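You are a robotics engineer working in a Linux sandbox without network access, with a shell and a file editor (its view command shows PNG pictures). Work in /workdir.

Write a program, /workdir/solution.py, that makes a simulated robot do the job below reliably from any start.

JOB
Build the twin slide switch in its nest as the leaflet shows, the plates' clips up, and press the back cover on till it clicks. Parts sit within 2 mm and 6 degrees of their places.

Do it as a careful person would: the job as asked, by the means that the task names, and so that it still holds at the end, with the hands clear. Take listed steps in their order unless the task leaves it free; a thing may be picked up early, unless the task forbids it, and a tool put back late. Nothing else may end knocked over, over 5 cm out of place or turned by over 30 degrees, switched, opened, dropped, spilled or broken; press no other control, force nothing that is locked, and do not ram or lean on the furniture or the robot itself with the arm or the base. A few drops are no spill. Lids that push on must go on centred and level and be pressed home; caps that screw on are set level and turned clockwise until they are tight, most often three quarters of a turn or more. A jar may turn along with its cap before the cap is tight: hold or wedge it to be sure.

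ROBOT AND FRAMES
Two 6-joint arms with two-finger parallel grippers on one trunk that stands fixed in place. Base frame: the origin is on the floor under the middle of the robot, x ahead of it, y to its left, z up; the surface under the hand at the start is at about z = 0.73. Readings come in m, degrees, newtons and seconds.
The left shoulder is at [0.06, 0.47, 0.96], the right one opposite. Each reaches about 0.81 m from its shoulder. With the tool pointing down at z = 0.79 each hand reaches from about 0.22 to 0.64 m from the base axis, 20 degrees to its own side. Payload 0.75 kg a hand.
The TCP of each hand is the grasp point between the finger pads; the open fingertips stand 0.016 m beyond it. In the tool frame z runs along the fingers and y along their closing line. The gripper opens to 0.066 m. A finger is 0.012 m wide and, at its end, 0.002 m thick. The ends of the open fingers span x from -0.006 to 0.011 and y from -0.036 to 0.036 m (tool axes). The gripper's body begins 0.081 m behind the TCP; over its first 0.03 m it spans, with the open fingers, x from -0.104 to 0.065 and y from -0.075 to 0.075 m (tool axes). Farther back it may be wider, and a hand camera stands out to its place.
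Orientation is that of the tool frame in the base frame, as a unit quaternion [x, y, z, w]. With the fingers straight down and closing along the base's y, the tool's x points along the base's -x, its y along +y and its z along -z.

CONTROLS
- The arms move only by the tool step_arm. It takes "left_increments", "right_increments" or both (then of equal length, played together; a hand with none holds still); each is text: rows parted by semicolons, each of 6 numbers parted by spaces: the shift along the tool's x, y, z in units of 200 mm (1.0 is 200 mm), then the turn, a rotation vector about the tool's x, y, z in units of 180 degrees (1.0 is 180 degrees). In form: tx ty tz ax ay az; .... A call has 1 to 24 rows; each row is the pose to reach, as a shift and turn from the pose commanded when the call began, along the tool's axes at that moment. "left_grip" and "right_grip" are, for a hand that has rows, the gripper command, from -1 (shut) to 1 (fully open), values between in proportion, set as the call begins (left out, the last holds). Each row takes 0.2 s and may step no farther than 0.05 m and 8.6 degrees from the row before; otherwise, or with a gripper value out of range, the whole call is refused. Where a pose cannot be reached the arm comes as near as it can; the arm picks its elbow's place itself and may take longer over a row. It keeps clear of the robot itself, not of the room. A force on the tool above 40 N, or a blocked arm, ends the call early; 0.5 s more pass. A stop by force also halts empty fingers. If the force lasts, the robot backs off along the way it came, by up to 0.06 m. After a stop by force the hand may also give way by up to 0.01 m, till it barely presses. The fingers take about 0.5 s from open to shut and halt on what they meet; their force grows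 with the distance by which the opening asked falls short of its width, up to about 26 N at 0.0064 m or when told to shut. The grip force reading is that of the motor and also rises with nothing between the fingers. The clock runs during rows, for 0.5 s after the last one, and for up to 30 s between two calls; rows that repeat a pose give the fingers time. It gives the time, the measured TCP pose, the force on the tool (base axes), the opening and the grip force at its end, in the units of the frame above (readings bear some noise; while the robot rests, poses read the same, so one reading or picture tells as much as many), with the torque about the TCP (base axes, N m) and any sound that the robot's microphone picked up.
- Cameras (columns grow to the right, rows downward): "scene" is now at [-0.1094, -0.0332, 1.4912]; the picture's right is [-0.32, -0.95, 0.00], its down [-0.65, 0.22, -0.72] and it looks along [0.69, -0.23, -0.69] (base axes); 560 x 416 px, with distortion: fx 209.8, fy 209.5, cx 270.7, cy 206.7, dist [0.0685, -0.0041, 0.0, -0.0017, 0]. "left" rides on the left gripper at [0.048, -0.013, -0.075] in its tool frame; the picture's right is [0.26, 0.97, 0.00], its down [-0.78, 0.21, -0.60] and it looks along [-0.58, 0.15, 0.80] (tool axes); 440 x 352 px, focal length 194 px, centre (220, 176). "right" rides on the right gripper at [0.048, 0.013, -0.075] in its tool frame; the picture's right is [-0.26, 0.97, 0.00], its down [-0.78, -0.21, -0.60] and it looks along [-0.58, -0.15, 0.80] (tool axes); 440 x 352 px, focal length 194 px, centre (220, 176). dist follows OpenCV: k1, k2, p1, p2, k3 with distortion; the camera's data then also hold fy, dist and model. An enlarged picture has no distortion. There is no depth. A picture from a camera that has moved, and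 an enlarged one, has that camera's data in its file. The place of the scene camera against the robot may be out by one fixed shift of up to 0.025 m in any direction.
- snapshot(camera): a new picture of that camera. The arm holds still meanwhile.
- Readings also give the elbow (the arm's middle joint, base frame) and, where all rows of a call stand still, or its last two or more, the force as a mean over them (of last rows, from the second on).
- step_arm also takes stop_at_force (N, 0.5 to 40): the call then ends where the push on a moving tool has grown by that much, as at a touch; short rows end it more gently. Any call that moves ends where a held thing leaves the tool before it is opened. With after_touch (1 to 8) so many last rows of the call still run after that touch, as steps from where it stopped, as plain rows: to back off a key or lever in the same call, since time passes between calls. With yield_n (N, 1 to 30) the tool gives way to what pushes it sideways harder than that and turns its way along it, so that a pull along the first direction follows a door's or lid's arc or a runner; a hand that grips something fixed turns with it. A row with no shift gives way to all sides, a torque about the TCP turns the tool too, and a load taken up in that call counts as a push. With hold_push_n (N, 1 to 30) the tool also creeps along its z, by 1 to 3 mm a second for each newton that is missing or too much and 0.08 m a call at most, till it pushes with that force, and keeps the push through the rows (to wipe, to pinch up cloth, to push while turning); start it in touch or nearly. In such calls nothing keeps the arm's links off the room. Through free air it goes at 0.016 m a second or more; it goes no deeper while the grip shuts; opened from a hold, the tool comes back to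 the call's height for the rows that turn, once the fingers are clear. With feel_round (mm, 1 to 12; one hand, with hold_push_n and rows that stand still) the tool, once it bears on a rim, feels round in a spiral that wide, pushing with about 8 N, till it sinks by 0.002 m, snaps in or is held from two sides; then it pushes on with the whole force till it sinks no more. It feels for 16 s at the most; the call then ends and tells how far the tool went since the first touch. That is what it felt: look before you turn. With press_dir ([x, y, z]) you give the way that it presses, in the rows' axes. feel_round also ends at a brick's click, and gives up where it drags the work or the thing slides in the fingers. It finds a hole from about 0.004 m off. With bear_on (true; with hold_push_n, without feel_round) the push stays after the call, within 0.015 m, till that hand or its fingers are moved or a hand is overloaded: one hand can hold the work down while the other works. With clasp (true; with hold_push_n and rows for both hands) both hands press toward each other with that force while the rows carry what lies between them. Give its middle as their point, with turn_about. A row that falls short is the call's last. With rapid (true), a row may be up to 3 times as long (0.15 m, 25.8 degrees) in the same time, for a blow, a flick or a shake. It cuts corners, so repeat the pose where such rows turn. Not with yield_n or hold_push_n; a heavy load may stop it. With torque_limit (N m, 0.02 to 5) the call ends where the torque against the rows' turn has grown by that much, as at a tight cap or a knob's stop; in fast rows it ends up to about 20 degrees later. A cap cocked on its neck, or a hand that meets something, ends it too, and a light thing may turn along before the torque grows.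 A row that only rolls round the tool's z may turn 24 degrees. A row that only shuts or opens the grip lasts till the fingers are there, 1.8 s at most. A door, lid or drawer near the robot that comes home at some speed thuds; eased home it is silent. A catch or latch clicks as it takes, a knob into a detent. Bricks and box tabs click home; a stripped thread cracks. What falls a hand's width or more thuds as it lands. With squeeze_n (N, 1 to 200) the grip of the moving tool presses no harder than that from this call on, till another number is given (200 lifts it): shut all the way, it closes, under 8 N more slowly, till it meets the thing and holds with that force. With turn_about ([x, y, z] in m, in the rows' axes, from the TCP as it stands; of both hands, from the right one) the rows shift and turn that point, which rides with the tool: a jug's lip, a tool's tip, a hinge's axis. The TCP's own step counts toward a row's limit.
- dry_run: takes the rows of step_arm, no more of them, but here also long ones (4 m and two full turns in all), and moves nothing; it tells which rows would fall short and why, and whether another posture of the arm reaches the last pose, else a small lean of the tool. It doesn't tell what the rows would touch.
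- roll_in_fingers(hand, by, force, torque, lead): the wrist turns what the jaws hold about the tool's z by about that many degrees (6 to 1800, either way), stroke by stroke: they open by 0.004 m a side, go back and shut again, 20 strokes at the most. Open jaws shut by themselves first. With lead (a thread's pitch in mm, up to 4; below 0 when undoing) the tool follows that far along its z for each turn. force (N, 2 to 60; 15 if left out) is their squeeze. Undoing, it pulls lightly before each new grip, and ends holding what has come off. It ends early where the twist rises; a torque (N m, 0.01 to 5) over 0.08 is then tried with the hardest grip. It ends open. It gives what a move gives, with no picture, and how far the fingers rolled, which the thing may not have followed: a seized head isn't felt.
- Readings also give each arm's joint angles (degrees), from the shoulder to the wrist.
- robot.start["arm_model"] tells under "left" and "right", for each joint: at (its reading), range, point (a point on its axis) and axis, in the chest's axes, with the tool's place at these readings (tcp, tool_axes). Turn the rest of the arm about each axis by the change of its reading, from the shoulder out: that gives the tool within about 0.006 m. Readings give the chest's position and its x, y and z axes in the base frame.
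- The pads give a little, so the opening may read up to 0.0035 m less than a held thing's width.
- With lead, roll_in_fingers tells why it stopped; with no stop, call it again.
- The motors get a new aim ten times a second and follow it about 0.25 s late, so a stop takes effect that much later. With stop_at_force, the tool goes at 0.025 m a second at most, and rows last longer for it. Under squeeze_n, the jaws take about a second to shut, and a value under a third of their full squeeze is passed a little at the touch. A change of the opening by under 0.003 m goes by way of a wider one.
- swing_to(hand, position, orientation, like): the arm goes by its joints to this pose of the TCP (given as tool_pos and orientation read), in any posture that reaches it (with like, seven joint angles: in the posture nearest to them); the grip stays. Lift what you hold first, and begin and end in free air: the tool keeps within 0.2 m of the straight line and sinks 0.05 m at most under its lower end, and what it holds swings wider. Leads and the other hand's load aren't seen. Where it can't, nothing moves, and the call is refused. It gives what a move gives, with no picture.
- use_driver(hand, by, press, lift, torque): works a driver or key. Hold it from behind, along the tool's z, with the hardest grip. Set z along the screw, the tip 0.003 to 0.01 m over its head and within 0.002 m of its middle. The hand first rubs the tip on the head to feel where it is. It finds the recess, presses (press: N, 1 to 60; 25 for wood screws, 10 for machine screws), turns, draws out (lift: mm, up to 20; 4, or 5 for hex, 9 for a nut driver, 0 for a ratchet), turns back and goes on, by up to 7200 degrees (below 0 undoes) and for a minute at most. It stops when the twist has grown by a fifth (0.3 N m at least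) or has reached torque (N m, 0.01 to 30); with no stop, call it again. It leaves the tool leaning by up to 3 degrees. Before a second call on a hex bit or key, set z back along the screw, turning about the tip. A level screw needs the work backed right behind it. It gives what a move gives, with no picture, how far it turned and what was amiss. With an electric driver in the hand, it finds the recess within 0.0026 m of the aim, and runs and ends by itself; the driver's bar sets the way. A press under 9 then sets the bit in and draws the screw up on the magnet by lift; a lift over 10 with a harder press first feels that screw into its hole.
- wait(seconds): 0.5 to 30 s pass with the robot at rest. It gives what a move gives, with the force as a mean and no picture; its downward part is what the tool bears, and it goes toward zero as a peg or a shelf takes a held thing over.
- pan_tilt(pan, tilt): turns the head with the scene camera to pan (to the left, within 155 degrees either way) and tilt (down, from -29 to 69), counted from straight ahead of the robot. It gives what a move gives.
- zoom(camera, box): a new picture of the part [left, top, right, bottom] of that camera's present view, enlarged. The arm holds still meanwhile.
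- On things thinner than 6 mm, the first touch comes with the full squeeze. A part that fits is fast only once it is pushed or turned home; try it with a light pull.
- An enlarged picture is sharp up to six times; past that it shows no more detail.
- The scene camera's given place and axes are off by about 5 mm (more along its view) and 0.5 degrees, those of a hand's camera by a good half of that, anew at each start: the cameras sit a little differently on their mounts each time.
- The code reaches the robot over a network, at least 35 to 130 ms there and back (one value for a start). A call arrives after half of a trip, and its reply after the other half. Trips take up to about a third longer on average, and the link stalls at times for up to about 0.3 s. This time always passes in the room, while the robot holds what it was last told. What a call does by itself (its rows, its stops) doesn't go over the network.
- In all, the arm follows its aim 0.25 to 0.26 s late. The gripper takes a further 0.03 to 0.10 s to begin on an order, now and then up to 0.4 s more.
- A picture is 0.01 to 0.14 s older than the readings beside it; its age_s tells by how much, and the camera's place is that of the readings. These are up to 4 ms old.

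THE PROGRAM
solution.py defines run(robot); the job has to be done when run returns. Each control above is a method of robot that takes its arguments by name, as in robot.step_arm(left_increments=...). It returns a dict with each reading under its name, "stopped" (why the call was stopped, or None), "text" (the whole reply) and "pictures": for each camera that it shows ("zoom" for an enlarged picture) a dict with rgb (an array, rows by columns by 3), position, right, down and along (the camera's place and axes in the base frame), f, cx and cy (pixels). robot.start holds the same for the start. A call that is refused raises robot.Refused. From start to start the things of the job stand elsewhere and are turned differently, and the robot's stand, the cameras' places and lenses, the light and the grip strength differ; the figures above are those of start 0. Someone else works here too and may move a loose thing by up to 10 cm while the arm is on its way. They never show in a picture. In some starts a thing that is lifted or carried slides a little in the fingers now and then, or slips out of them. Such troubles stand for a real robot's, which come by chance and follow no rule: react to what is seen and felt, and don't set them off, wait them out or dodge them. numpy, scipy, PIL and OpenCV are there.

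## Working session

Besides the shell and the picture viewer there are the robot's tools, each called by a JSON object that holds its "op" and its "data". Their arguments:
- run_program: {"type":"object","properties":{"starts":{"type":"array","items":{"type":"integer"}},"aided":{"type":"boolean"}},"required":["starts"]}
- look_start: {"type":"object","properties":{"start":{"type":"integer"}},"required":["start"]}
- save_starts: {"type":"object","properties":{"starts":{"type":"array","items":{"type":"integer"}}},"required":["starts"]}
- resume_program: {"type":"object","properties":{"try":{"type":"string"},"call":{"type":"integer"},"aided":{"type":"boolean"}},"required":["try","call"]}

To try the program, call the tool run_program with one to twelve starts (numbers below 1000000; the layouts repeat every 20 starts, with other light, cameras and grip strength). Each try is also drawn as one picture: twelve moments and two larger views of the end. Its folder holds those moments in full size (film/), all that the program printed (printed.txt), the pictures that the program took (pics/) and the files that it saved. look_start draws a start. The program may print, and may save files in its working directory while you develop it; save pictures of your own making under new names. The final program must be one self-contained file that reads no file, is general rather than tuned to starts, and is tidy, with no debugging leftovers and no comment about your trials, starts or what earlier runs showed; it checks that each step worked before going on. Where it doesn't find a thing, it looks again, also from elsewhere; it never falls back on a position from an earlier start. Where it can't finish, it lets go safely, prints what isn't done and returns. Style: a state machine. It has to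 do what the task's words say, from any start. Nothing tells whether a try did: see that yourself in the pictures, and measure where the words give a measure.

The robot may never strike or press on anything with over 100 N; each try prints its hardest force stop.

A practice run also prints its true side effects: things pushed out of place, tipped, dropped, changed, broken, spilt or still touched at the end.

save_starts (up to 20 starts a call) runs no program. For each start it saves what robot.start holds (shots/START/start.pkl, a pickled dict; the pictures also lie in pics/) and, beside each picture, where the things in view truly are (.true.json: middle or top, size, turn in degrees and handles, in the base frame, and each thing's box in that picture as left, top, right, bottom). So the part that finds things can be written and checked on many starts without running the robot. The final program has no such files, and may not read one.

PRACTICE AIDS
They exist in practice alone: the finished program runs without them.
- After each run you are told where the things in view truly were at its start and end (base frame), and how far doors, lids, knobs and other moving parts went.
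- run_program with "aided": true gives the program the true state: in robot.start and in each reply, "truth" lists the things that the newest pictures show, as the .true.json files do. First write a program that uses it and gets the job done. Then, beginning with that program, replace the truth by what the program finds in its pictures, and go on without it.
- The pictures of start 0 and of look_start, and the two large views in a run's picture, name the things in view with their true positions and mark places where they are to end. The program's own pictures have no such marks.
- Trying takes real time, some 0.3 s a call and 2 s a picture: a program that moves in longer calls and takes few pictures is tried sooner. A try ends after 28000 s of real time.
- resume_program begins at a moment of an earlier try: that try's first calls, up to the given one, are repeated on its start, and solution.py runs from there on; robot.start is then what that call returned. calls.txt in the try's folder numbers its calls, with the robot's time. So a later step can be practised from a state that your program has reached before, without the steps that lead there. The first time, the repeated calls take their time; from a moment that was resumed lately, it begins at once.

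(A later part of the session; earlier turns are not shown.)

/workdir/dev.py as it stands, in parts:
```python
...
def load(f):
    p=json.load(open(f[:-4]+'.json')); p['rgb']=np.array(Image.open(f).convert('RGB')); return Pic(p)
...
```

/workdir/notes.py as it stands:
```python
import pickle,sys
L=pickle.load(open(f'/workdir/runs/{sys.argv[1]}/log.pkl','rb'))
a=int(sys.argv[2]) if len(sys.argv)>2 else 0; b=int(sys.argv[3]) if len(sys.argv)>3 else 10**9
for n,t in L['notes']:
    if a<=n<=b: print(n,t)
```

```bash
cd /workdir; R=$(ls runs | grep ^046_); python3 fin.py $R; python3 sl.py $R; cat fin.py; cat src/devhook.py src/devjob.py
```

```text
046_start122609   F0,0 Sf0,1 Sn0,0 Pf0,1 Pn0,0 Tf0,0 Tn1,0 C0,0
046_start124000   F0,0 Sf0,0 Sn0,0 Pf-1,0 Pn0,0 Tf0,-1 Tn0,0 C0,0
046_start124101   F0,0 Sf0,1 Sn0,0 Pf0,0 Pn0,0 Tf0,-1 Tn1,0 C0,0
046_start124202   F0,0 Sf0,0 Sn0,1 Pf0,0 Pn0,1 Tf-1,0 Tn0,0 C0,0
046_start124304   F0,0 Sf1,0 Sn0,0 Pf0,0 Pn0,-1 Tf0,1 Tn0,0 C0,0
046_start124405   F-1,0 Sf0,0 Sn-1,-1 Pf0,0 Pn-1,0 Tf0,-1 Tn-1,-1 C-1,0
046_start124506   F0,0 Sn-1,0 Sf0,0 Pf0,0 Pn0,0 Tf-1,0 Tn-1,0 C0,0
046_start124607   F0,0 Sf1,-1 Sn0,-1 Pf0,-1 Pn1,-1 Tf0,-1 Tn1,-1 C0,0
046_start124711   F1,0 Sf0,0 Sn0,-1 Pf1,0 Pn1,0 Tf0,-1 Tn1,-1 C1,0
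046_start124812   F0,-1 Sf0,-1 Sn-1,-1 Pf0,-1 Pn0,-1 Tf0,-1 Tn0,0 C0,-1
046_start124916   F0,0 Sf0,0 Sn0,0 Pf0,0 Pn0,1 Tf0,0 Tn0,1 C0,0
046_start125018   F0,-1 Sf1,-2* Sn0,0 Pf0,-2* Pn0,0 Tf0,-1 Tn1,0 C0,-1
046_start124304  51:frame/ALIG[0,0,6,0,0,0] 92:red/LIFT[0,0,2,0,-1,0]
046_start124405  315:terminal/ALIG[-1,0,2,0,0,0] 345:terminal/ALIG[-1,0,3,0,0,0] 378:back/SET_[0,0,3,0,0,0]
046_start124607  116:green/LIFT[-2,1,2,0,0,0] 117:!the left arm was held up! 271:switch/ENGA[0,0,-3,0,0,0] 292:switch/LIFT[2,0,0,0,1,0] 407:terminal/ALIG[0,0,2,0,0,0] 470:terminal/ALIG[0,0,2,0,0,0]
046_start124812  217:switch/ENGA[0,0,-2,0,0,0]
046_start124916  286:switch/ENGA[-2,0,1,0,0,0]
# final truth offsets (dx,dy,dz mm) from the nominal places, from the last aided truth of each part
import pickle,numpy as np,sys
for r in sys.argv[1:]:
    L=pickle.load(open(f'/workdir/runs/{r}/log.pkl','rb')); last={}; bad={}
    cov=[x for c in L['calls'][::-1] for x in c[2].get('truth',[]) if 'frame' in x['name']]
    if not cov: continue
    y0=round((cov[0]['centre'][1]*1e3+80)/50)*50-80
    for c in L['calls']:
        for x in c[2].get('truth',[]):
            p=np.round(np.array(x['centre'])*1e3); k=[w for w in('frame','slider','plate','terminal','cover') if w in x['name'] and 'punch' not in x['name']]
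            if not k or abs(p[1]-y0)>12 or abs(p[0]-490)>28 or p[2]>790: continue
            x0=490 if k[0] in('frame','cover') else 508 if p[0]>490 else 472
            last[k[0][0].upper()+('' if x0==490 else 'f' if x0>490 else 'n')]=(int(p[0]-x0),int(p[1]-y0),int(p[2]-dict(frame=756,slider=748,plate=760,terminal=772,cover=763)[k[0]]))
            key=k[0][0].upper()+('' if x0==490 else 'f' if x0>490 else 'n')
            yaw=(x['yaw']+90+180)%360-180 if k[0]=='plate' else x['yaw']%180-90
            bad[key]=' BAD %s yaw %s tilt %s'%(x['name'],x['yaw'],x['tilt']) if abs(yaw)>4 or x['tilt']>4 or k[0]=='slider' and ('red' in x['name'])!=(x0>490) else ''
    print(r,''.join(bad.values()),'' if len(last)==8 else 'BAD count',' '.join('%s%d,%d%s%s'%(k,v[0],v[1],',%d'%v[2] if v[2] else '','*' if np.linalg.norm(v)>=2 else '') for k,v in sorted(last.items(),key=lambda kv:'FSPTC'.index(kv[0][0]))))


# ================================================================ DEV HOOK (not in the final program)
import pickle as _pk, time as _time, traceback as _tb
np.set_printoptions(precision=2, suppress=True, linewidth=200)
_LOG = {'calls': [], 'fits': [], 'notes': []}
def dbg(*a):
    _LOG['notes'].append((len(_LOG['calls']) - 1, ' '.join(str(x) for x in a)))
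class _Logged:
    def __init__(s, robot):
        s._r = robot; s.start = robot.start; s.Refused = robot.Refused
        _LOG['views'] = RESUME[2] if globals().get('RESUME') else {c: dict({k: np.array(p[k]).tolist() for k in ('f', 'cx', 'cy', 'position', 'right', 'down', 'along')}, rgb=np.shape(p['rgb'])) for c, p in robot.start['pictures'].items()}
        _LOG['calls'].append(('start', {}, {k: v for k, v in robot.start.items() if k != 'pictures'}))
    def __getattr__(s, name):
        if name.startswith('__'): raise AttributeError(name)
        def f(**kw):
            try: r = getattr(s._r, name)(**kw)
            except s.Refused as e:
                dbg('REFUSED', name, e); print('REFUSED', name, e); raise
            _LOG['calls'].append((name, kw, {k: v for k, v in r.items() if k != 'pictures'}))
            for p in r.get('pictures', {}).values(): p['tag'] = len(_LOG['calls']) - 1
            return r
        return f
_pinit = Picture.__init__
def _pi(self, data):
    _pinit(self, data); self.tag = data.get('tag', 0)
Picture.__init__ = _pi
def _sname(sh):
    if isinstance(sh, Fingers): return ('Fingers', 2 * abs(sh.corners[0][0][1]))
    return next((k for k, v in globals().items() if v is sh and k.isupper()), '?')
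_fit, _search, _depth = fit, search, [0]
def _rec(kind, picture, shape, pose, r, others):
    _LOG['fits'].append(dict(kind=kind, tag=picture.tag, cam=picture.pose.copy(), shape=_sname(shape), start=pose, pose=r.pose, q=r.quality, seen=r.seen,
                             others=[(_sname(s), T) for s, T in others]))
def fit(picture, shape, colour, pose, spread, others=(), *a, **k):
    r = _fit(picture, shape, colour, pose, spread, others, *a, **k)
    if not _depth[0]: _rec('fit', picture, shape, pose, r, others)
    return r
def search(picture, shape, colour, poses, radius, spread, others=(), *a, **k):
    _depth[0] += 1
    try: r = _search(picture, shape, colour, poses, radius, spread, others, *a, **k)
    finally: _depth[0] -= 1
    _rec('search', picture, shape, poses[0], r, others)
    return r
_measure = measure
def measure(picture, shape, colour, pose, spread, others=(), *a, **k):
    _depth[0] += 1
    try: r = _measure(picture, shape, colour, pose, spread, others, *a, **k)
    finally: _depth[0] -= 1
    _rec('measure', picture, shape, pose, r, others)
    return r
_held = measure_held
def measure_held(picture, shape, colour, pose, spread, others=(), *a, **k):
    _depth[0] += 1
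    try: r = _held(picture, shape, colour, pose, spread, others, *a, **k)
    finally: _depth[0] -= 1
    _rec('measure', picture, shape, pose, r, others)
    return r
_run = run
def run(robot):
    try: _run(_Logged(robot))
    except Exception: print(_tb.format_exc()[-900:])
    finally:
        if not globals().get('REPLAY'): _pk.dump(_LOG, open('log.pkl', 'wb'))

import io as _io, zlib as _zl, base64 as _b64
_LOG['states'] = []
class _P(_pk.Pickler):
    def persistent_id(s, o):
        if isinstance(o, _Logged): return 'robot'
        if isinstance(o, Picture): return 'None'
        if isinstance(o, (Kind, Shape, Step)): 
            if isinstance(o, Step): return 'STEPS[%d]' % STEPS.index(o)
            return next(k for k, v in globals().items() if v is o and k.isupper())
        if type(o).__module__ == __name__ and not isinstance(o, type):
            return None
        if isinstance(o, type) and o.__name__ in globals() and globals()[o.__name__] is o: return o.__name__
def _freeze(job):
    f = _io.BytesIO(); _P(f).dump(job); return _zl.compress(f.getvalue(), 4)
def _thaw(blob, robot):
    u = _pk.Unpickler(_io.BytesIO(_zl.decompress(blob))); u.persistent_load = lambda k: eval(k, globals(), {'robot': robot}); return u.load()
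def enter(job, state):
    t = [c[2]['time_s'] for c in _LOG['calls'] if 'time_s' in c[2]][-1]
    dbg(state.__name__.upper(), 't=%.0f' % t)
    if not globals().get('REPLAY'):
        _LOG['states'].append((len(_LOG['calls']) - 1, state.__name__, _freeze(job)))
    stop = globals().get('STOP')
    if stop and stop(job, state): raise SystemError('STOP')
def trace(job, picture):
    part = job.part
    T = [x for x in _LOG['calls'][picture.tag][2].get('truth', []) if part.kind.name in x['name'] and norm(np.array(x['centre']) - part.centre) < 0.03]
    t = '%s/%.0f' % (T[0]['tilt'] if T else '-', np.arccos(np.clip(part.pose[2, 2], -1, 1)) / DEG)
    dbg('  TILT true/seen', t)
    globals().get('TRACE', lambda *a: 0)(job, t)
def show_pose(T, kind):
    return '%s yaw %.0f tilt %.0f' % (np.round(apply(T, kind.shape.centre) / MM, 1), np.arctan2(T[1, 0], T[0, 0]) / DEG, np.arccos(min(1, T[2, 2])) / DEG)
def show_pick(p):
    return ('TWIST%d ' % p.twist if p.twist else '') + 'cost %.1f %s lean %.0f (on part %.0f) width %.0f open %.0f q %s' % (p.cost, p.arm.side, np.arccos(min(1, -p.pose[2, 2])) / DEG, np.arccos(min(1, -p.grasp[2, 2])) / DEG, p.width / MM, p.opening / MM, np.round(p.arm.joints(p.pose)[0] / DEG))
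if globals().get('RESUME'):
    def _run(robot):
        robot.start = dict(robot.start, pictures={c: dict(v, rgb=np.zeros(v['rgb'])) for c, v in RESUME[2].items()})
        job = _thaw(_b64.b64decode(RESUME[1]), robot)
        job.run(getattr(job, RESUME[0]))
```

```bash
cd /workdir && python3 notes.py 046_start125018 | grep -v "sink miss\|bias\|learn\|swing end\|lower_to" | sed -n 1,400p | grep -n "" | sed -n 60,260p | cut -c1-200
```

```text
60:35 APPROACH t=72
61:41   located q 0.84 [348.  121.1 740.6] yaw 30 tilt 0 options 0.77/0.84 0.84/0.84
62:41   TILT true/seen 0/0
63:41   pick cost 0.2 left lean 10 (on part 10) width 54 open 66 q [-53.  45.  83.   2.  62.   7.]
64:41 GRIP t=92
65:44     near 0.78 far 0.78 apart 0.01 [-0.    0.   -0.04 -0.07 -0.03  0.01]
66:44   low look q 0.78 [ 0.07  0.37 -0.29 -0.06 -0.    0.05]
67:48   gap 52.699999999999996 of 54.0
68:48 LIFT t=101
69:51     near 0.78 far 0.78 apart 0.00 [ 0.    0.    0.   -0.01  0.02  0.  ]
70:51   in hand q 0.78 moved [-0.06  0.26 -0.33  0.08 -0.06 -0.15] gap 52.7
71:51 CARRY t=105
72:53 ALIGN t=112
73:55     near 0.74 far 0.74 apart 0.02 [ 0.    0.    0.   -0.07  0.12  0.01]
74:55   in hand q 0.74 moved [-0.08  0.02 -0.   -0.   -0.06 -0.01] gap 52.7
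75:55   fixture nest q 0.65 seen 0.36 far 0.65 [0.06 0.01 0.01] spread [4.51 4.28 1.14 0.66 0.55 1.5 ]
76:61     near 0.74 far 0.74 apart 0.01 [ 0.    0.    0.    0.01  0.01 -0.04]
77:61   in hand q 0.74 moved [ 0.04 -0.    0.03 -0.    0.02  0.02] gap 52.7
78:61   fixture nest q 0.64 seen 0.35 far 0.64 [ 0.04 -0.02  0.04] spread [1.12 1.17 1.02 0.59 0.49 0.58]
79:61 INSERT t=120
80:64   FELT [ 0.47  0.11  0.32  0.12 -0.    0.14]
81:64 RELEASE t=124
82:67 INSPECT t=128
83:69   fixture nest q 0.86 seen 0.92 far 0.87 [0.03 0.02 0.07] spread [1.07 1.08 1.   0.57 0.46 0.51]
84:69     near 0.66 far 0.70 apart 0.23 [ 0.04  0.15  0.88 -1.62  0.17  0.07]
85:69   SEATED frame q 0.66 [ 0.53  0.57  0.2   0.    0.04 -0.07]
86:69 CHOOSE t=130
87:69   part red slider pick cost 0.6 left lean 15 (on part 15) width 17 open 29 q [-41.  51.  70. -16.  63. -74.]
88:69 APPROACH t=130
89:73   located q 0.91 [431.3  91.8 742.2] yaw 43 tilt 0 options 0.87/0.94 0.91/0.91 0.57/0.64
90:73   TILT true/seen 0/0
91:73   pick cost 0.6 left lean 15 (on part 15) width 17 open 29 q [-41.  51.  69. -16.  63. -75.]
92:73 GRIP t=141
93:76     near 0.83 far 0.91 apart 0.18 [ 0.34  0.32  0.33  2.03 -1.63 -0.09]
94:76   low look q 0.83 [ 0.16  0.74  0.21  0.05 -0.03 -0.1 ]
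95:80   gap 15.699999999999998 of 16.8
96:80 LIFT t=150
97:83     near 0.84 far 0.87 apart 0.05 [0.   0.   0.   0.15 0.   0.17]
98:83   in hand q 0.84 moved [-0.08  0.41 -0.33  0.12 -0.16  0.29] gap 15.7
99:83 CARRY t=154
100:84 ALIGN t=157
101:86     near 0.77 far 0.88 apart 0.10 [ 0.    0.    0.    0.78  0.16 -0.08]
102:86   in hand q 0.77 moved [-0.13 -0.06  0.17 -0.02 -0.04 -0.02] gap 15.7
103:86   fixture nest q 0.72 seen 0.44 far 0.73 [ 0.07 -0.01  0.1 ] spread [1.17 1.09 1.11 0.51 0.45 0.49]
104:86   frame q 0.65 [ 0.41  0.15 15.8  -0.    0.   -0.02]
105:92     near 0.75 far 0.84 apart 0.16 [ 0.    0.    0.    1.23  0.06 -0.12]
106:92   in hand q 0.75 moved [ 0.05 -0.04 -0.2  -0.   -0.04 -0.  ] gap 15.7
107:92   fixture nest q 0.81 seen 0.54 far 0.82 [0.   0.02 0.02] spread [1.04 1.03 1.   0.44 0.42 0.47]
108:92   frame q 0.76 [ 0.31  0.16 15.8  -0.    0.    0.06]
109:92 INSERT t=165
110:99   FELT [-1.43 -0.98 -6.9   0.01 -0.58  0.12]
111:99 RELEASE t=172
112:102 INSPECT t=176
113:104   fixture nest q 0.81 seen 0.54 far 0.82 [0.01 0.02 0.03] spread [1.03 1.02 1.   0.42 0.42 0.46]
114:104   frame q 0.60 [ 0.07  0.24 15.8  -0.    0.   -0.  ]
115:104     near 0.82 far 0.90 apart 0.17 [ 0.08  0.41  0.62  2.48 -0.03 -0.17]
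116:104   SEATED red slider q 0.82 [-2.7  -0.32  0.04 -0.   -0.02  0.14]
117:104 CHOOSE t=178
118:104   part green slider pick cost 12.9 left lean 45 (on part 45) width 42 open 54 q [-20.  50.  87. -65.  45. 118.]
119:104 APPROACH t=178
120:108   located q 0.78 [526.7 156.3 739.6] yaw -177 tilt 90 options 0.77/0.84 0.78/0.78 0.55/0.62 0.23/0.23
121:108   TILT true/seen 90/90
122:108   pick cost 12.9 left lean 45 (on part 45) width 42 open 54 q [-21.  50.  87. -65.  45. 117.]
123:108 GRIP t=190
124:111     near 0.72 far 0.77 apart 0.12 [ 0.06  0.12  0.02  0.67 -0.78  0.6 ]
125:111   low look q 0.72 [-0.33  0.77  0.48  0.09 -0.2  -0.15]
126:115   gap 41.300000000000004 of 42.0
127:115 LIFT t=199
128:118     near 0.85 far 0.88 apart 0.11 [ 0.    0.    0.    1.13  0.01 -0.11]
129:118   in hand q 0.85 moved [-0.63  0.16 -0.14 -0.28  0.37  0.51] gap 41.3
130:118 CARRY t=203
131:120 SET_DOWN t=211
132:122     near 0.89 far 0.89 apart 0.02 [ 0.   -0.    0.    0.02  0.15 -0.07]
133:122   in hand q 0.89 moved [ 0.04  0.04 -0.1  -0.02 -0.02 -0.03] gap 41.3
134:128   FELT bench at -0.1
135:131 CHOOSE t=222
136:131   part green slider pick cost 0.1 left lean 5 (on part 5) width 17 open 29 q [-64.  52.  67.   6.  60. 115.]
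137:131 APPROACH t=222
138:136   located q 0.91 [329.9  -3.4 742.2] yaw -0 tilt 0 options 0.81/0.88 0.91/0.91 0.57/0.64 0.33/0.33
139:136   TILT true/seen 0/0
140:136   pick cost 0.1 left lean 5 (on part 5) width 17 open 29 q [-64.  51.  67.   6.  60. 115.]
141:136 GRIP t=238
142:139     near 0.86 far 0.89 apart 0.28 [-0.24 -0.01 -0.23  0.26  3.31 -0.2 ]
143:139   low look q 0.86 [ 0.02  0.1   0.12 -0.01  0.05  0.09]
144:143   gap 15.299999999999999 of 16.8
145:143 LIFT t=246
146:146     near 0.84 far 0.88 apart 0.40 [ 0.    0.    0.   -0.04  2.66 -0.27]
147:146   in hand q 0.84 moved [-0.26  0.32  0.37  0.18 -0.26  0.13] gap 15.3
148:146 CARRY t=250
149:148 ALIGN t=260
150:150     near 0.82 far 0.85 apart 0.02 [ 0.    0.    0.    0.03 -0.   -0.07]
151:150   in hand q 0.82 moved [ 0.02  0.01  0.11 -0.   -0.04  0.01] gap 15.3
152:150   fixture nest q 0.81 seen 0.54 far 0.81 [-0.    0.01  0.05] spread [1.04 1.09 1.03 0.41 0.4  0.45]
153:150   frame q 0.69 [ 0.13  0.31 15.8   0.   -0.   -0.28]
154:156     near 0.79 far 0.89 apart 0.46 [ 0.    0.    0.    3.07  0.03 -0.17]
155:156   in hand q 0.79 moved [-0.2   0.    0.29  0.   -0.02 -0.01] gap 15.3
156:156   fixture nest q 0.72 seen 0.47 far 0.73 [0.   0.03 0.01] spread [1.01 1.02 1.01 0.4  0.39 0.45]
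157:156   frame q 0.72 [-0.01  0.42 15.8   0.    0.    0.15]
158:156 INSERT t=268
159:162   FELT [-0.38 -0.95 -5.23 -0.8   0.29  0.01]
160:162 RELEASE t=274
161:165 INSPECT t=278
162:167   fixture nest q 0.85 seen 0.60 far 0.85 [-0.    0.01  0.03] spread [1.02 1.03 1.   0.4  0.39 0.44]
163:167   frame q 0.64 [ 0.16  0.41 15.8   0.   -0.   -0.01]
164:167     near 0.85 far 0.88 apart 0.08 [-0.02 -0.15  0.68 -0.47  0.88  0.07]
165:167   SEATED green slider q 0.85 [-0.    0.05  0.02 -0.   -0.02  0.03]
166:167 CHOOSE t=280
167:167   part switch plate pick cost 6.1 right lean 10 (on part 10) width 17 open 29 q [ 41.  58.  55.  10.  64. 123.]
168:167 APPROACH t=280
169:173   fixture rack q 0.83 seen 0.59 far 0.80 [0.14 0.02 0.78] spread [1.88 1.59 1.17 0.68 0.51 0.64]
170:173   located q 0.87 [484.4 -46.7 746.3] yaw -86 tilt 0 options 0.81/0.88 -0.15/0.05 0.23/0.50 0.61/0.71 0.41/0.59 0.87/0.87 0.62/0.69
171:173   TILT true/seen 0/0
172:173   pick cost 6.1 right lean 10 (on part 10) width 17 open 29 q [ 41.  57.  55.  10.  63. 123.]
173:173 GRIP t=299
174:176     near 0.91 far 0.92 apart 0.07 [ 0.06  0.2   0.49 -0.09 -0.21  0.03]
175:176   low look q 0.91 [ 0.15 -0.13  0.21 -0.04  0.03  0.2 ]
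176:180   gap 15.6 of 16.9
177:180 LIFT t=309
178:183     near 0.85 far 0.85 apart 0.02 [ 0.    0.    0.   -0.37  0.13  0.02]
179:183   in hand q 0.85 moved [ 0.1  -0.08 -0.16  0.1  -0.33  0.08] gap 15.6
180:183 CARRY t=312
181:184 SET_DOWN t=316
182:186     near 0.80 far 0.79 apart 0.17 [ 0.   -0.    0.    3.11  0.05 -0.18]
183:186   in hand q 0.80 moved [-0.41 -0.04  0.1   0.01 -0.01  0.01] gap 15.6
184:190   FELT bench at -0.6
185:193 CHOOSE t=325
186:193   part switch plate pick cost 1.9 left lean 15 (on part 15) width 17 open 29 q [ -59.   46.   82.  -12.   39. -139.]
187:193 APPROACH t=325
188:199   located q 0.90 [332.    1.5 732.2] yaw -90 tilt 0 options 0.81/0.92 0.90/0.90 0.66/0.73
189:199   TILT true/seen 0/0
190:199   pick cost 1.9 left lean 15 (on part 15) width 17 open 29 q [ -59.   46.   82.  -12.   40. -139.]
191:199 GRIP t=344
192:202     near 0.91 far 0.94 apart 0.07 [-0.04  0.03 -0.36 -0.85  1.76 -0.04]
193:202   low look q 0.91 [-0.16  0.17 -0.64 -0.05  0.08  0.14]
194:206   gap 15.4 of 16.9
195:206 LIFT t=352
196:209     near 0.88 far 0.89 apart 0.02 [0.   0.   0.   0.44 0.03 0.01]
197:209   in hand q 0.88 moved [-0.18  0.32 -0.2  -0.13  0.3   0.01] gap 15.4
198:209 CARRY t=356
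199:210 ALIGN t=361
200:212     near 0.89 far 0.91 apart 0.02 [ 0.    0.    0.   -0.37  0.12 -0.02]
201:212   in hand q 0.89 moved [ 0.01  0.01  0.01 -0.01 -0.    0.02] gap 15.4
202:212   fixture nest q 0.82 seen 0.54 far 0.82 [-0.01  0.01 -0.03] spread [1.04 1.04 1.01 0.38 0.39 0.45]
203:212   frame q 0.70 [ 0.08  0.19 15.8   0.    0.   -0.1 ]
204:218     near 0.87 far 0.90 apart 0.02 [ 0.    0.    0.   -0.18  0.09 -0.08]
205:218   in hand q 0.87 moved [-0.   -0.    0.03 -0.01 -0.    0.01] gap 15.4
206:218   fixture nest q 0.79 seen 0.53 far 0.80 [0.01 0.05 0.05] spread [1.02 1.01 1.   0.37 0.39 0.44]
207:218   frame q 0.69 [ 0.11  0.16 15.8   0.    0.   -0.06]
208:218 INSERT t=368
209:224   FELT [1.4  1.27 0.6  0.33 0.37 0.21]
210:224 ENGAGE t=374
211:226   CENTRE wide 0.2 at 0.5
212:228     near 0.82 far 0.84 apart 0.06 [ 0.    0.    0.   -0.56  0.06 -0.3 ]
213:228   in hand q 0.82 moved [-0.07 -0.    0.12 -0.01 -0.01  0.01] gap 15.4
214:228   fixture nest q 0.78 seen 0.50 far 0.79 [-0.02  0.02  0.02] spread [1.01 1.   0.99 0.37 0.39 0.44]
215:228   frame q 0.54 [ 0.03 -0.38 15.8   0.   -0.   -0.01]
216:228 CENTRE t=386
217:228   CENTRE off 0.2
218:228 RELEASE t=386
219:230 INSPECT t=391
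220:232   fixture nest q 0.83 seen 0.55 far 0.84 [-0.01  0.01  0.01] spread [1.04 1.02 0.99 0.37 0.39 0.44]
221:232   frame q 0.53 [ 0.07 -0.41 15.8  -0.   -0.    0.  ]
222:232     near 0.82 far 0.83 apart 0.04 [ 0.02 -0.06  0.5  -0.93  0.19 -0.05]
223:232   SEATED switch plate q 0.82 [ 0.16 -0.08  0.03  0.    0.   -0.2 ]
224:232     lips [1.04 1.02]
225:232 CHOOSE t=392
226:232   part switch plate pick cost 4.9 right lean 20 (on part 20) width 17 open 29 q [ 36.  61.  49.  20.  60. 118.]
227:232 APPROACH t=392
228:238   fixture rack q 0.83 seen 0.75 far 0.76 [ 0.61 -0.23  1.98] spread [1.15 1.15 1.14 0.52 0.47 0.51]
229:238   located q 0.91 [530.8 -47.1 746.1] yaw -91 tilt 0 options 0.85/0.92 -0.20/0.00 0.15/0.42 0.61/0.71 0.47/0.69 0.91/0.91 0.64/0.71
230:238   TILT true/seen 0/0
231:238   pick cost 4.9 right lean 20 (on part 20) width 17 open 29 q [ 36.  62.  49.  20.  61. 118.]
232:238 GRIP t=411
233:241     near 0.91 far 0.94 apart 0.08 [ 0.05  0.12  0.5  -0.94  1.61 -0.  ]
234:241   low look q 0.91 [ 0.25  0.43  0.46 -0.06  0.04  0.03]
235:245   gap 15.4 of 16.9
236:245 LIFT t=421
237:248     near 0.85 far 0.84 apart 0.15 [ 0.    0.    0.    3.71 -0.   -0.15]
238:248   in hand q 0.85 moved [-0.01 -0.08 -0.15  0.05 -0.04 -0.05] gap 15.4
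239:248 CARRY t=425
240:249 SET_DOWN t=429
241:251     near 0.85 far 0.87 apart 0.02 [ 0.    0.    0.    0.6   0.06 -0.08]
242:251   in hand q 0.85 moved [-0.35 -0.03  0.25 -0.02 -0.02  0.07] gap 15.4
243:255   FELT bench at -0.9
244:258 CHOOSE t=438
245:258   part switch plate pick cost 0.1 left lean 5 (on part 5) width 17 open 29 q [ -61.   51.   71.   -2.   54. -148.]
246:258 APPROACH t=438
247:264   located q 0.84 [331.3   1.1 732.1] yaw -90 tilt 0 options 0.79/0.88 0.84/0.84 0.62/0.69
248:264   TILT true/seen 0/0
249:264   pick cost 0.2 left lean 5 (on part 5) width 17 open 29 q [ -61.   51.   71.   -2.   54. -148.]
250:264 GRIP t=457
251:267     near 0.85 far 0.88 apart 0.10 [-0.05  0.23 -0.5  -0.3   0.95 -0.06]
252:267   low look q 0.85 [-0.04  0.07 -0.4  -0.07  0.09  0.07]
253:271   gap 15.6 of 16.9
254:271 LIFT t=465
255:274     near 0.87 far 0.87 apart 0.04 [ 0.    0.    0.   -0.63  0.02  0.08]
256:274   in hand q 0.87 moved [-0.19  0.32 -0.35 -0.12  0.23  0.04] gap 15.6
257:274 CARRY t=469
258:275 ALIGN t=473
259:277     near 0.83 far 0.88 apart 0.05 [ 0.    0.    0.   -0.76  0.2   0.08]
260:277   in hand q 0.83 moved [ 0.    0.02 -0.04 -0.   -0.    0.01] gap 15.6
```

```bash
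cd /workdir && cat drift.py; python3 drift.py 046_start125018 045_start123108; cat > a_.py <<'E'
import pickle,numpy as np,sys
r=sys.argv[1]
L=pickle.load(open(f'runs/{r}/log.pkl','rb'))
st={n:name for n,name,_ in L['states']}
last={}
cur=''
for i,c in enumerate(L['calls']):
    out=[]
    for x in c[2].get('truth',[]):
        p=np.array(x['centre'])*1e3
        if abs(p[0]-490)<28 and abs(p[1]-float(sys.argv[2]))<12 and p[2]<790 and 'nest' not in x['name']:
            k=x['name'][:9]+('f' if p[0]>495 else 'n' if p[0]<485 else '')
            v=(round(p[0],1),round(p[1],1),round(p[2],1),x['yaw'])
            if last.get(k)!=v: out.append((k,v)); last[k]=v
    if out: print(i,cur,c[0],out)
    if i in st: cur=st[i]
E
python3 a_.py 046_start125018 70
```

```text
# per plate: felt offset, picture offset, truth y over time, circles of its terminal
import pickle,numpy as np,sys,re
for r in sys.argv[1:]:
    L=pickle.load(open(f'/workdir/runs/{r}/log.pkl','rb'))
    cov=[x for c in L['calls'][::-1] for x in c[2].get('truth',[]) if 'frame' in x['name']]
    if not cov: continue
    y0=round((cov[0]['centre'][1]*1e3+80)/50)*50-80
    ev=[]
    last={}
    for i,c in enumerate(L['calls']):
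        for x in c[2].get('truth',[]):
            p=np.round(np.array(x['centre'])*1e3); k=[w for w in('frame','plate') if w in x['name'] and 'punch' not in x['name']]
            if not k or abs(p[1]-y0)>12 or abs(p[0]-490)>28 or p[2]>762: continue
            key='F' if k[0]=='frame' else 'Pf' if p[0]>490 else 'Pn'
            v=int(p[1]-y0)
            if last.get(key)!=v: ev.append((i+0.1,'%s=%d'%(key,v))); last[key]=v
    for i,t in L['notes']:
        if t.startswith('  SEATED'):
            m=re.search(r'\[\s*(\S+)',t); ev.append((i+0.2,'|%s(%.1f)|'%(t.split()[1][:3]+t.split()[2][:2],float(m.group(1)))))
        if 'FELT round' in t: ev.append((i,'o'))
        if 'CENTRE off' in t: ev.append((i,'c'+t.split()[2]))
        if 'CENTRE wide' in t: ev.append((i,'w'+t.split()[2]))
        if t.startswith('PRESS'): ev.append((i,'PRESS'))
    s=' '.join(e for i,e in sorted(ev,key=lambda e:e[0]))
    s=s[s.find('|gresl'):]
    print(r[4:],re.sub(r'(o )+',lambda m:'o%d '%(len(m.group(0))//2),s))
start125018 |gresl(-0.0)| Pf=-3 F=-1 Pf=-4 F=1 Pf=1 w0.2 F=0 Pf=0 c0.2 |swipl(0.2)| Pn=1 Pn=0 Pf=-1 Pn=-1 Pn=2 w-0.4 Pn=1 c-0.4 c0.4 F=-1 Pf=-2 Pn=0 c0.5 F=0 Pf=-1 c0.2 |swipl(-0.2)| |terbl(-0.7)| |terbl(-0.2)| Pn=1 |bacco(0.6)| PRESS c0.8 c0.8 F=-1 Pf=-2 Pn=0 c0.6 F=0 Pf=-1 c0.9 c-0.5 F=-1 Pf=-2 c0.8 c-0.3 F=0 F=-1
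start123108 |gresl(-1.7)| F=-1 F=0 Pf=0 w0.5 F=1 Pf=-1 c-0.1 F=0 |swipl(0.6)| Pn=2 Pn=0 w1.1 Pf=-2 c0.3 F=-1 Pn=-1 |swipl(0.2)| |terbl(-0.1)| F=0 Pn=0 |terbl(-0.0)| Pf=-1 F=1 Pn=1 Pn=0 |bacco(0.5)| PRESS c0.7 Pn=1 c1.3 F=0 Pf=-2 Pn=0 c0.9 c0.5 F=-1 Pn=-1 c0.5 c-0.0 F=0 PRESS c0.8 c-0.3 Pn=0
52 carry step_arm [('slide swi', (np.float64(490.0), np.float64(68.0), np.float64(780.0), 90.0))]
53 carry step_arm [('slide swi', (np.float64(490.0), np.float64(67.0), np.float64(781.0), 90.0))]
56 align step_arm [('slide swi', (np.float64(491.0), np.float64(70.0), np.float64(781.0), 90.0))]
57 align swing_to [('slide swi', (np.float64(490.0), np.float64(71.0), np.float64(785.0), 90.0))]
58 align swing_to [('slide swi', (np.float64(490.0), np.float64(70.0), np.float64(763.0), 90.0))]
60 align wait [('slide swi', (np.float64(491.0), np.float64(70.0), np.float64(763.0), 90.0))]
62 insert swing_to [('slide swi', (np.float64(491.0), np.float64(70.0), np.float64(781.0), 90.0))]
63 insert swing_to [('slide swi', (np.float64(490.0), np.float64(70.0), np.float64(759.0), 90.0))]
64 insert swing_to [('slide swi', (np.float64(490.0), np.float64(70.0), np.float64(757.0), 90.0))]
65 release swing_to [('slide swi', (np.float64(490.0), np.float64(69.0), np.float64(757.0), 90.0))]
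66 release step_arm [('slide swi', (np.float64(490.0), np.float64(69.0), np.float64(756.0), 90.0))]
87 align step_arm [('red slidef', (np.float64(507.0), np.float64(70.0), np.float64(783.0), -90.0))]
89 align swing_to [('red slidef', (np.float64(508.0), np.float64(69.0), np.float64(768.0), -90.0))]
90 align wait [('red slidef', (np.float64(509.0), np.float64(69.0), np.float64(768.0), -90.0))]
93 insert swing_to [('red slidef', (np.float64(508.0), np.float64(69.0), np.float64(786.0), -90.0))]
94 insert swing_to [('red slidef', (np.float64(508.0), np.float64(69.0), np.float64(765.0), -90.0))]
95 insert swing_to [('red slidef', (np.float64(509.0), np.float64(69.0), np.float64(762.0), -90.0))]
96 insert swing_to [('red slidef', (np.float64(509.0), np.float64(68.0), np.float64(759.0), -90.0))]
97 insert swing_to [('slide swi', (np.float64(491.0), np.float64(69.0), np.float64(757.0), 90.0)), ('red slidef', (np.float64(509.0), np.float64(69.0), np.float64(756.0), -90.0))]
98 insert swing_to [('slide swi', (np.float64(491.0), np.float64(69.0), np.float64(756.0), 90.0)), ('red slidef', (np.float64(509.0), np.float64(68.0), np.float64(755.0), -90.0))]
99 insert swing_to [('red slidef', (np.float64(509.0), np.float64(68.0), np.float64(751.0), -90.0))]
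100 release swing_to [('slide swi', (np.float64(491.0), np.float64(70.0), np.float64(756.0), 90.0)), ('red slidef', (np.float64(509.0), np.float64(68.0), np.float64(750.0), -90.0))]
101 release step_arm [('red slidef', (np.float64(508.0), np.float64(67.0), np.float64(749.0), -90.0))]
151 align step_arm [('green slin', (np.float64(472.0), np.float64(70.0), np.float64(787.0), -91.0))]
153 align swing_to [('green slin', (np.float64(473.0), np.float64(69.0), np.float64(769.0), -91.0))]
155 align wait [('green slin', (np.float64(474.0), np.float64(69.0), np.float64(769.0), -91.0))]
157 insert swing_to [('green slin', (np.float64(474.0), np.float64(70.0), np.float64(787.0), -90.0))]
158 insert swing_to [('green slin', (np.float64(473.0), np.float64(70.0), np.float64(765.0), -90.0))]
159 insert swing_to [('green slin', (np.float64(472.0), np.float64(70.0), np.float64(762.0), -90.0)), ('red slidef', (np.float64(508.0), np.float64(67.0), np.float64(748.0), -90.0))]
160 insert swing_to [('green slin', (np.float64(473.0), np.float64(70.0), np.float64(759.0), -90.0)), ('red slidef', (np.float64(508.0), np.float64(67.0), np.float64(749.0), -90.0))]
161 insert swing_to [('green slin', (np.float64(473.0), np.float64(70.0), np.float64(757.0), -90.0))]
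162 insert swing_to [('green slin', (np.float64(472.0), np.float64(70.0), np.float64(753.0), -90.0))]
163 release swing_to [('green slin', (np.float64(473.0), np.float64(70.0), np.float64(753.0), -90.0)), ('red slidef', (np.float64(509.0), np.float64(67.0), np.float64(749.0), -90.0))]
164 release step_arm [('green slin', (np.float64(473.0), np.float64(70.0), np.float64(749.0), -90.0))]
215 align swing_to [('staked swf', (np.float64(507.0), np.float64(68.0), np.float64(773.0), -90.0))]
216 align wait [('staked swf', (np.float64(508.0), np.float64(67.0), np.float64(773.0), -90.0))]
220 insert swing_to [('staked swf', (np.float64(508.0), np.float64(67.0), np.float64(769.0), -91.0))]
221 insert swing_to [('staked swf', (np.float64(509.0), np.float64(66.0), np.float64(767.0), -91.0))]
222 insert swing_to [('staked swf', (np.float64(509.0), np.float64(67.0), np.float64(762.0), -90.0))]
223 insert swing_to [('slide swi', (np.float64(491.0), np.float64(69.0), np.float64(757.0), 90.0)), ('red slidef', (np.float64(509.0), np.float64(66.0), np.float64(749.0), -90.0)), ('staked swf', (np.float64(509.0), np.float64(66.0), np.float64(761.0), -90.0))]
225 engage step_arm [('slide swi', (np.float64(489.0), np.float64(71.0), np.float64(756.0), 90.0)), ('green slin', (np.float64(472.0), np.float64(71.0), np.float64(748.0), -90.0)), ('red slidef', (np.float64(507.0), np.float64(70.0), np.float64(748.0), -90.0)), ('staked swf', (np.float64(507.0), np.float64(71.0), np.float64(760.0), -90.0))]
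226 engage step_arm [('slide swi', (np.float64(489.0), np.float64(70.0), np.float64(756.0), 90.0)), ('red slidef', (np.float64(507.0), np.float64(69.0), np.float64(748.0), -90.0)), ('staked swf', (np.float64(507.0), np.float64(70.0), np.float64(760.0), -90.0))]
229 release step_arm [('green slin', (np.float64(472.0), np.float64(71.0), np.float64(749.0), -90.0)), ('red slidef', (np.float64(507.0), np.float64(69.0), np.float64(749.0), -90.0))]
278 align step_arm [('staked swn', (np.float64(472.0), np.float64(71.0), np.float64(789.0), -90.0))]
280 align swing_to [('staked swn', (np.float64(472.0), np.float64(70.0), np.float64(774.0), -90.0))]
281 align wait [('staked swn', (np.float64(473.0), np.float64(70.0), np.float64(773.0), -90.0))]
285 insert swing_to [('staked swn', (np.float64(472.0), np.float64(71.0), np.float64(768.0), -90.0))]
286 insert swing_to [('staked swn', (np.float64(472.0), np.float64(71.0), np.float64(766.0), -90.0))]
287 insert swing_to [('staked swn', (np.float64(472.0), np.float64(71.0), np.float64(762.0), -90.0))]
288 insert swing_to [('red slidef', (np.float64(507.0), np.float64(69.0), np.float64(748.0), -90.0)), ('staked swn', (np.float64(472.0), np.float64(70.0), np.float64(761.0), -90.0))]
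289 insert swing_to [('slide swi', (np.float64(490.0), np.float64(70.0), np.float64(756.0), 90.0)), ('green slin', (np.float64(473.0), np.float64(70.0), np.float64(749.0), -90.0)), ('red slidef', (np.float64(508.0), np.float64(68.0), np.float64(748.0), -90.0)), ('staked swf', (np.float64(508.0), np.float64(69.0), np.float64(760.0), -91.0)), ('staked swn', (np.float64(473.0), np.float64(69.0), np.float64(760.0), -90.0))]
290 engage step_arm [('green slin', (np.float64(472.0), np.float64(72.0), np.float64(748.0), -90.0)), ('red slidef', (np.float64(507.0), np.float64(69.0), np.float64(748.0), -90.0)), ('staked swn', (np.float64(471.0), np.float64(72.0), np.float64(760.0), -90.0))]
291 engage step_arm [('green slin', (np.float64(472.0), np.float64(71.0), np.float64(748.0), -91.0)), ('staked swn', (np.float64(471.0), np.float64(71.0), np.float64(760.0), -90.0))]
294 centre step_arm [('slide swi', (np.float64(490.0), np.float64(69.0), np.float64(756.0), 90.0)), ('green slin', (np.float64(472.0), np.float64(70.0), np.float64(748.0), -91.0)), ('red slidef', (np.float64(508.0), np.float64(68.0), np.float64(748.0), -90.0)), ('staked swf', (np.float64(508.0), np.float64(68.0), np.float64(760.0), -90.0)), ('staked swn', (np.float64(472.0), np.float64(70.0), np.float64(760.0), -91.0))]
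295 centre step_arm [('slide swi', (np.float64(490.0), np.float64(70.0), np.float64(756.0), 89.0)), ('red slidef', (np.float64(507.0), np.float64(68.0), np.float64(748.0), -91.0)), ('staked swf', (np.float64(508.0), np.float64(69.0), np.float64(760.0), -91.0))]
296 centre step_arm [('slide swi', (np.float64(490.0), np.float64(70.0), np.float64(756.0), 90.0)), ('red slidef', (np.float64(507.0), np.float64(68.0), np.float64(748.0), -90.0))]
297 release step_arm [('green slin', (np.float64(472.0), np.float64(70.0), np.float64(749.0), -91.0)), ('red slidef', (np.float64(507.0), np.float64(68.0), np.float64(749.0), -90.0))]
319 align swing_to [('terminal f', (np.float64(507.0), np.float64(70.0), np.float64(779.0), -90.0))]
320 align wait [('terminal f', (np.float64(507.0), np.float64(70.0), np.float64(778.0), -90.0))]
321 align wait [('terminal f', (np.float64(508.0), np.float64(70.0), np.float64(778.0), -90.0))]
324 insert swing_to [('terminal f', (np.float64(508.0), np.float64(70.0), np.float64(776.0), -90.0))]
325 insert swing_to [('slide swi', (np.float64(490.0), np.float64(70.0), np.float64(756.0), 89.0)), ('red slidef', (np.float64(507.0), np.float64(68.0), np.float64(749.0), -91.0)), ('terminal f', (np.float64(508.0), np.float64(69.0), np.float64(773.0), -90.0))]
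326 release swing_to [('terminal f', (np.float64(508.0), np.float64(69.0), np.float64(774.0), -91.0))]
327 release step_arm [('slide swi', (np.float64(490.0), np.float64(70.0), np.float64(756.0), 90.0)), ('green slin', (np.float64(473.0), np.float64(70.0), np.float64(749.0), -91.0)), ('red slidef', (np.float64(508.0), np.float64(68.0), np.float64(748.0), -90.0)), ('terminal f', (np.float64(509.0), np.float64(69.0), np.float64(772.0), -91.0)), ('staked swn', (np.float64(473.0), np.float64(70.0), np.float64(760.0), -91.0))]
352 align swing_to [('terminal n', (np.float64(472.0), np.float64(70.0), np.float64(780.0), -90.0))]
353 align wait [('terminal n', (np.float64(472.0), np.float64(70.0), np.float64(779.0), -90.0))]
357 insert swing_to [('terminal n', (np.float64(472.0), np.float64(69.0), np.float64(775.0), -90.0))]
358 insert swing_to [('staked swn', (np.float64(473.0), np.float64(70.0), np.float64(761.0), -91.0)), ('terminal n', (np.float64(473.0), np.float64(70.0), np.float64(772.0), -90.0))]
359 release swing_to [('slide swi', (np.float64(491.0), np.float64(70.0), np.float64(756.0), 90.0)), ('terminal f', (np.float64(509.0), np.float64(69.0), np.float64(772.0), -90.0)), ('staked swn', (np.float64(473.0), np.float64(70.0), np.float64(760.0), -91.0)), ('terminal n', (np.float64(473.0), np.float64(70.0), np.float64(773.0), -90.0))]
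360 release step_arm [('slide swi', (np.float64(490.0), np.float64(70.0), np.float64(756.0), 90.0)), ('green slin', (np.float64(473.0), np.float64(70.0), np.float64(748.0), -91.0)), ('staked swf', (np.float64(508.0), np.float64(69.0), np.float64(760.0), -90.0)), ('terminal n', (np.float64(473.0), np.float64(70.0), np.float64(772.0), -90.0))]
410 align swing_to [('back cove', (np.float64(489.0), np.float64(70.0), np.float64(783.0), -90.0))]
411 align wait [('back cove', (np.float64(490.0), np.float64(69.0), np.float64(782.0), -90.0))]
415 insert swing_to [('back cove', (np.float64(490.0), np.float64(70.0), np.float64(779.0), -91.0))]
416 insert swing_to [('green slin', (np.float64(472.0), np.float64(70.0), np.float64(748.0), -91.0)), ('red slidef', (np.float64(507.0), np.float64(69.0), np.float64(748.0), -90.0)), ('staked swf', (np.float64(507.0), np.float64(69.0), np.float64(760.0), -91.0)), ('terminal f', (np.float64(508.0), np.float64(69.0), np.float64(772.0), -91.0)), ('staked swn', (np.float64(472.0), np.float64(71.0), np.float64(760.0), -91.0)), ('terminal n', (np.float64(472.0), np.float64(71.0), np.float64(772.0), -90.0)), ('back cove', (np.float64(490.0), np.float64(70.0), np.float64(776.0), -90.0))]
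417 insert swing_to [('green slin', (np.float64(472.0), np.float64(71.0), np.float64(748.0), -91.0)), ('staked swf', (np.float64(507.0), np.float64(69.0), np.float64(760.0), -90.0)), ('terminal f', (np.float64(508.0), np.float64(70.0), np.float64(772.0), -90.0)), ('back cove', (np.float64(489.0), np.float64(70.0), np.float64(773.0), -90.0))]
418 insert swing_to [('back cove', (np.float64(490.0), np.float64(70.0), np.float64(771.0), -90.0))]
419 insert swing_to [('terminal f', (np.float64(507.0), np.float64(70.0), np.float64(772.0), -90.0)), ('back cove', (np.float64(489.0), np.float64(71.0), np.float64(767.0), -90.0))]
420 insert swing_to [('staked swn', (np.float64(472.0), np.float64(71.0), np.float64(760.0), -90.0)), ('back cove', (np.float64(489.0), np.float64(70.0), np.float64(764.0), -90.0))]
421 release swing_to [('back cove', (np.float64(490.0), np.float64(70.0), np.float64(764.0), -90.0))]
422 release step_arm [('back cove', (np.float64(489.0), np.float64(71.0), np.float64(764.0), -90.0))]
432 press step_arm [('back cove', (np.float64(490.0), np.float64(70.0), np.float64(763.0), -90.0))]
433 press step_arm [('slide swi', (np.float64(490.0), np.float64(69.0), np.float64(756.0), 90.0)), ('green slin', (np.float64(472.0), np.float64(70.0), np.float64(748.0), -90.0)), ('red slidef', (np.float64(508.0), np.float64(68.0), np.float64(748.0), -90.0)), ('staked swf', (np.float64(508.0), np.float64(68.0), np.float64(760.0), -90.0)), ('terminal f', (np.float64(508.0), np.float64(69.0), np.float64(772.0), -90.0)), ('staked swn', (np.float64(473.0), np.float64(70.0), np.float64(760.0), -90.0)), ('terminal n', (np.float64(473.0), np.float64(70.0), np.float64(772.0), -90.0)), ('back cove', (np.float64(490.0), np.float64(69.0), np.float64(763.0), -90.0))]
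434 press step_arm [('slide swi', (np.float64(490.0), np.float64(70.0), np.float64(756.0), 90.0)), ('staked swf', (np.float64(508.0), np.float64(69.0), np.float64(760.0), -90.0)), ('back cove', (np.float64(490.0), np.float64(70.0), np.float64(763.0), -90.0))]
435 press step_arm [('staked swn', (np.float64(472.0), np.float64(70.0), np.float64(760.0), -90.0)), ('terminal n', (np.float64(472.0), np.float64(70.0), np.float64(772.0), -90.0))]
436 press step_arm [('slide swi', (np.float64(490.0), np.float64(69.0), np.float64(756.0), 90.0)), ('staked swf', (np.float64(508.0), np.float64(68.0), np.float64(760.0), -90.0)), ('staked swn', (np.float64(473.0), np.float64(70.0), np.float64(760.0), -90.0)), ('terminal n', (np.float64(473.0), np.float64(70.0), np.float64(772.0), -90.0)), ('back cove', (np.float64(490.0), np.float64(69.0), np.float64(763.0), -90.0))]
437 press step_arm [('slide swi', (np.float64(491.0), np.float64(69.0), np.float64(756.0), 90.0)), ('red slidef', (np.float64(509.0), np.float64(68.0), np.float64(748.0), -90.0)), ('staked swf', (np.float64(509.0), np.float64(68.0), np.float64(760.0), -90.0)), ('terminal f', (np.float64(509.0), np.float64(69.0), np.float64(772.0), -90.0)), ('back cove', (np.float64(491.0), np.float64(69.0), np.float64(763.0), -90.0))]
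439 press step_arm [('back cove', (np.float64(490.0), np.float64(69.0), np.float64(763.0), -90.0))]
440 press step_arm [('slide swi', (np.float64(490.0), np.float64(69.0), np.float64(756.0), 90.0)), ('staked swf', (np.float64(508.0), np.float64(68.0), np.float64(760.0), -90.0)), ('terminal f', (np.float64(508.0), np.float64(69.0), np.float64(772.0), -90.0)), ('staked swn', (np.float64(472.0), np.float64(70.0), np.float64(760.0), -90.0))]
441 press step_arm [('slide swi', (np.float64(490.0), np.float64(70.0), np.float64(756.0), 90.0)), ('red slidef', (np.float64(508.0), np.float64(68.0), np.float64(748.0), -90.0)), ('back cove', (np.float64(490.0), np.float64(70.0), np.float64(763.0), -90.0))]
443 press step_arm [('slide swi', (np.float64(490.0), np.float64(69.0), np.float64(756.0), 90.0)), ('red slidef', (np.float64(509.0), np.float64(68.0), np.float64(748.0), -90.0)), ('back cove', (np.float64(490.0), np.float64(69.0), np.float64(763.0), -90.0))]
```

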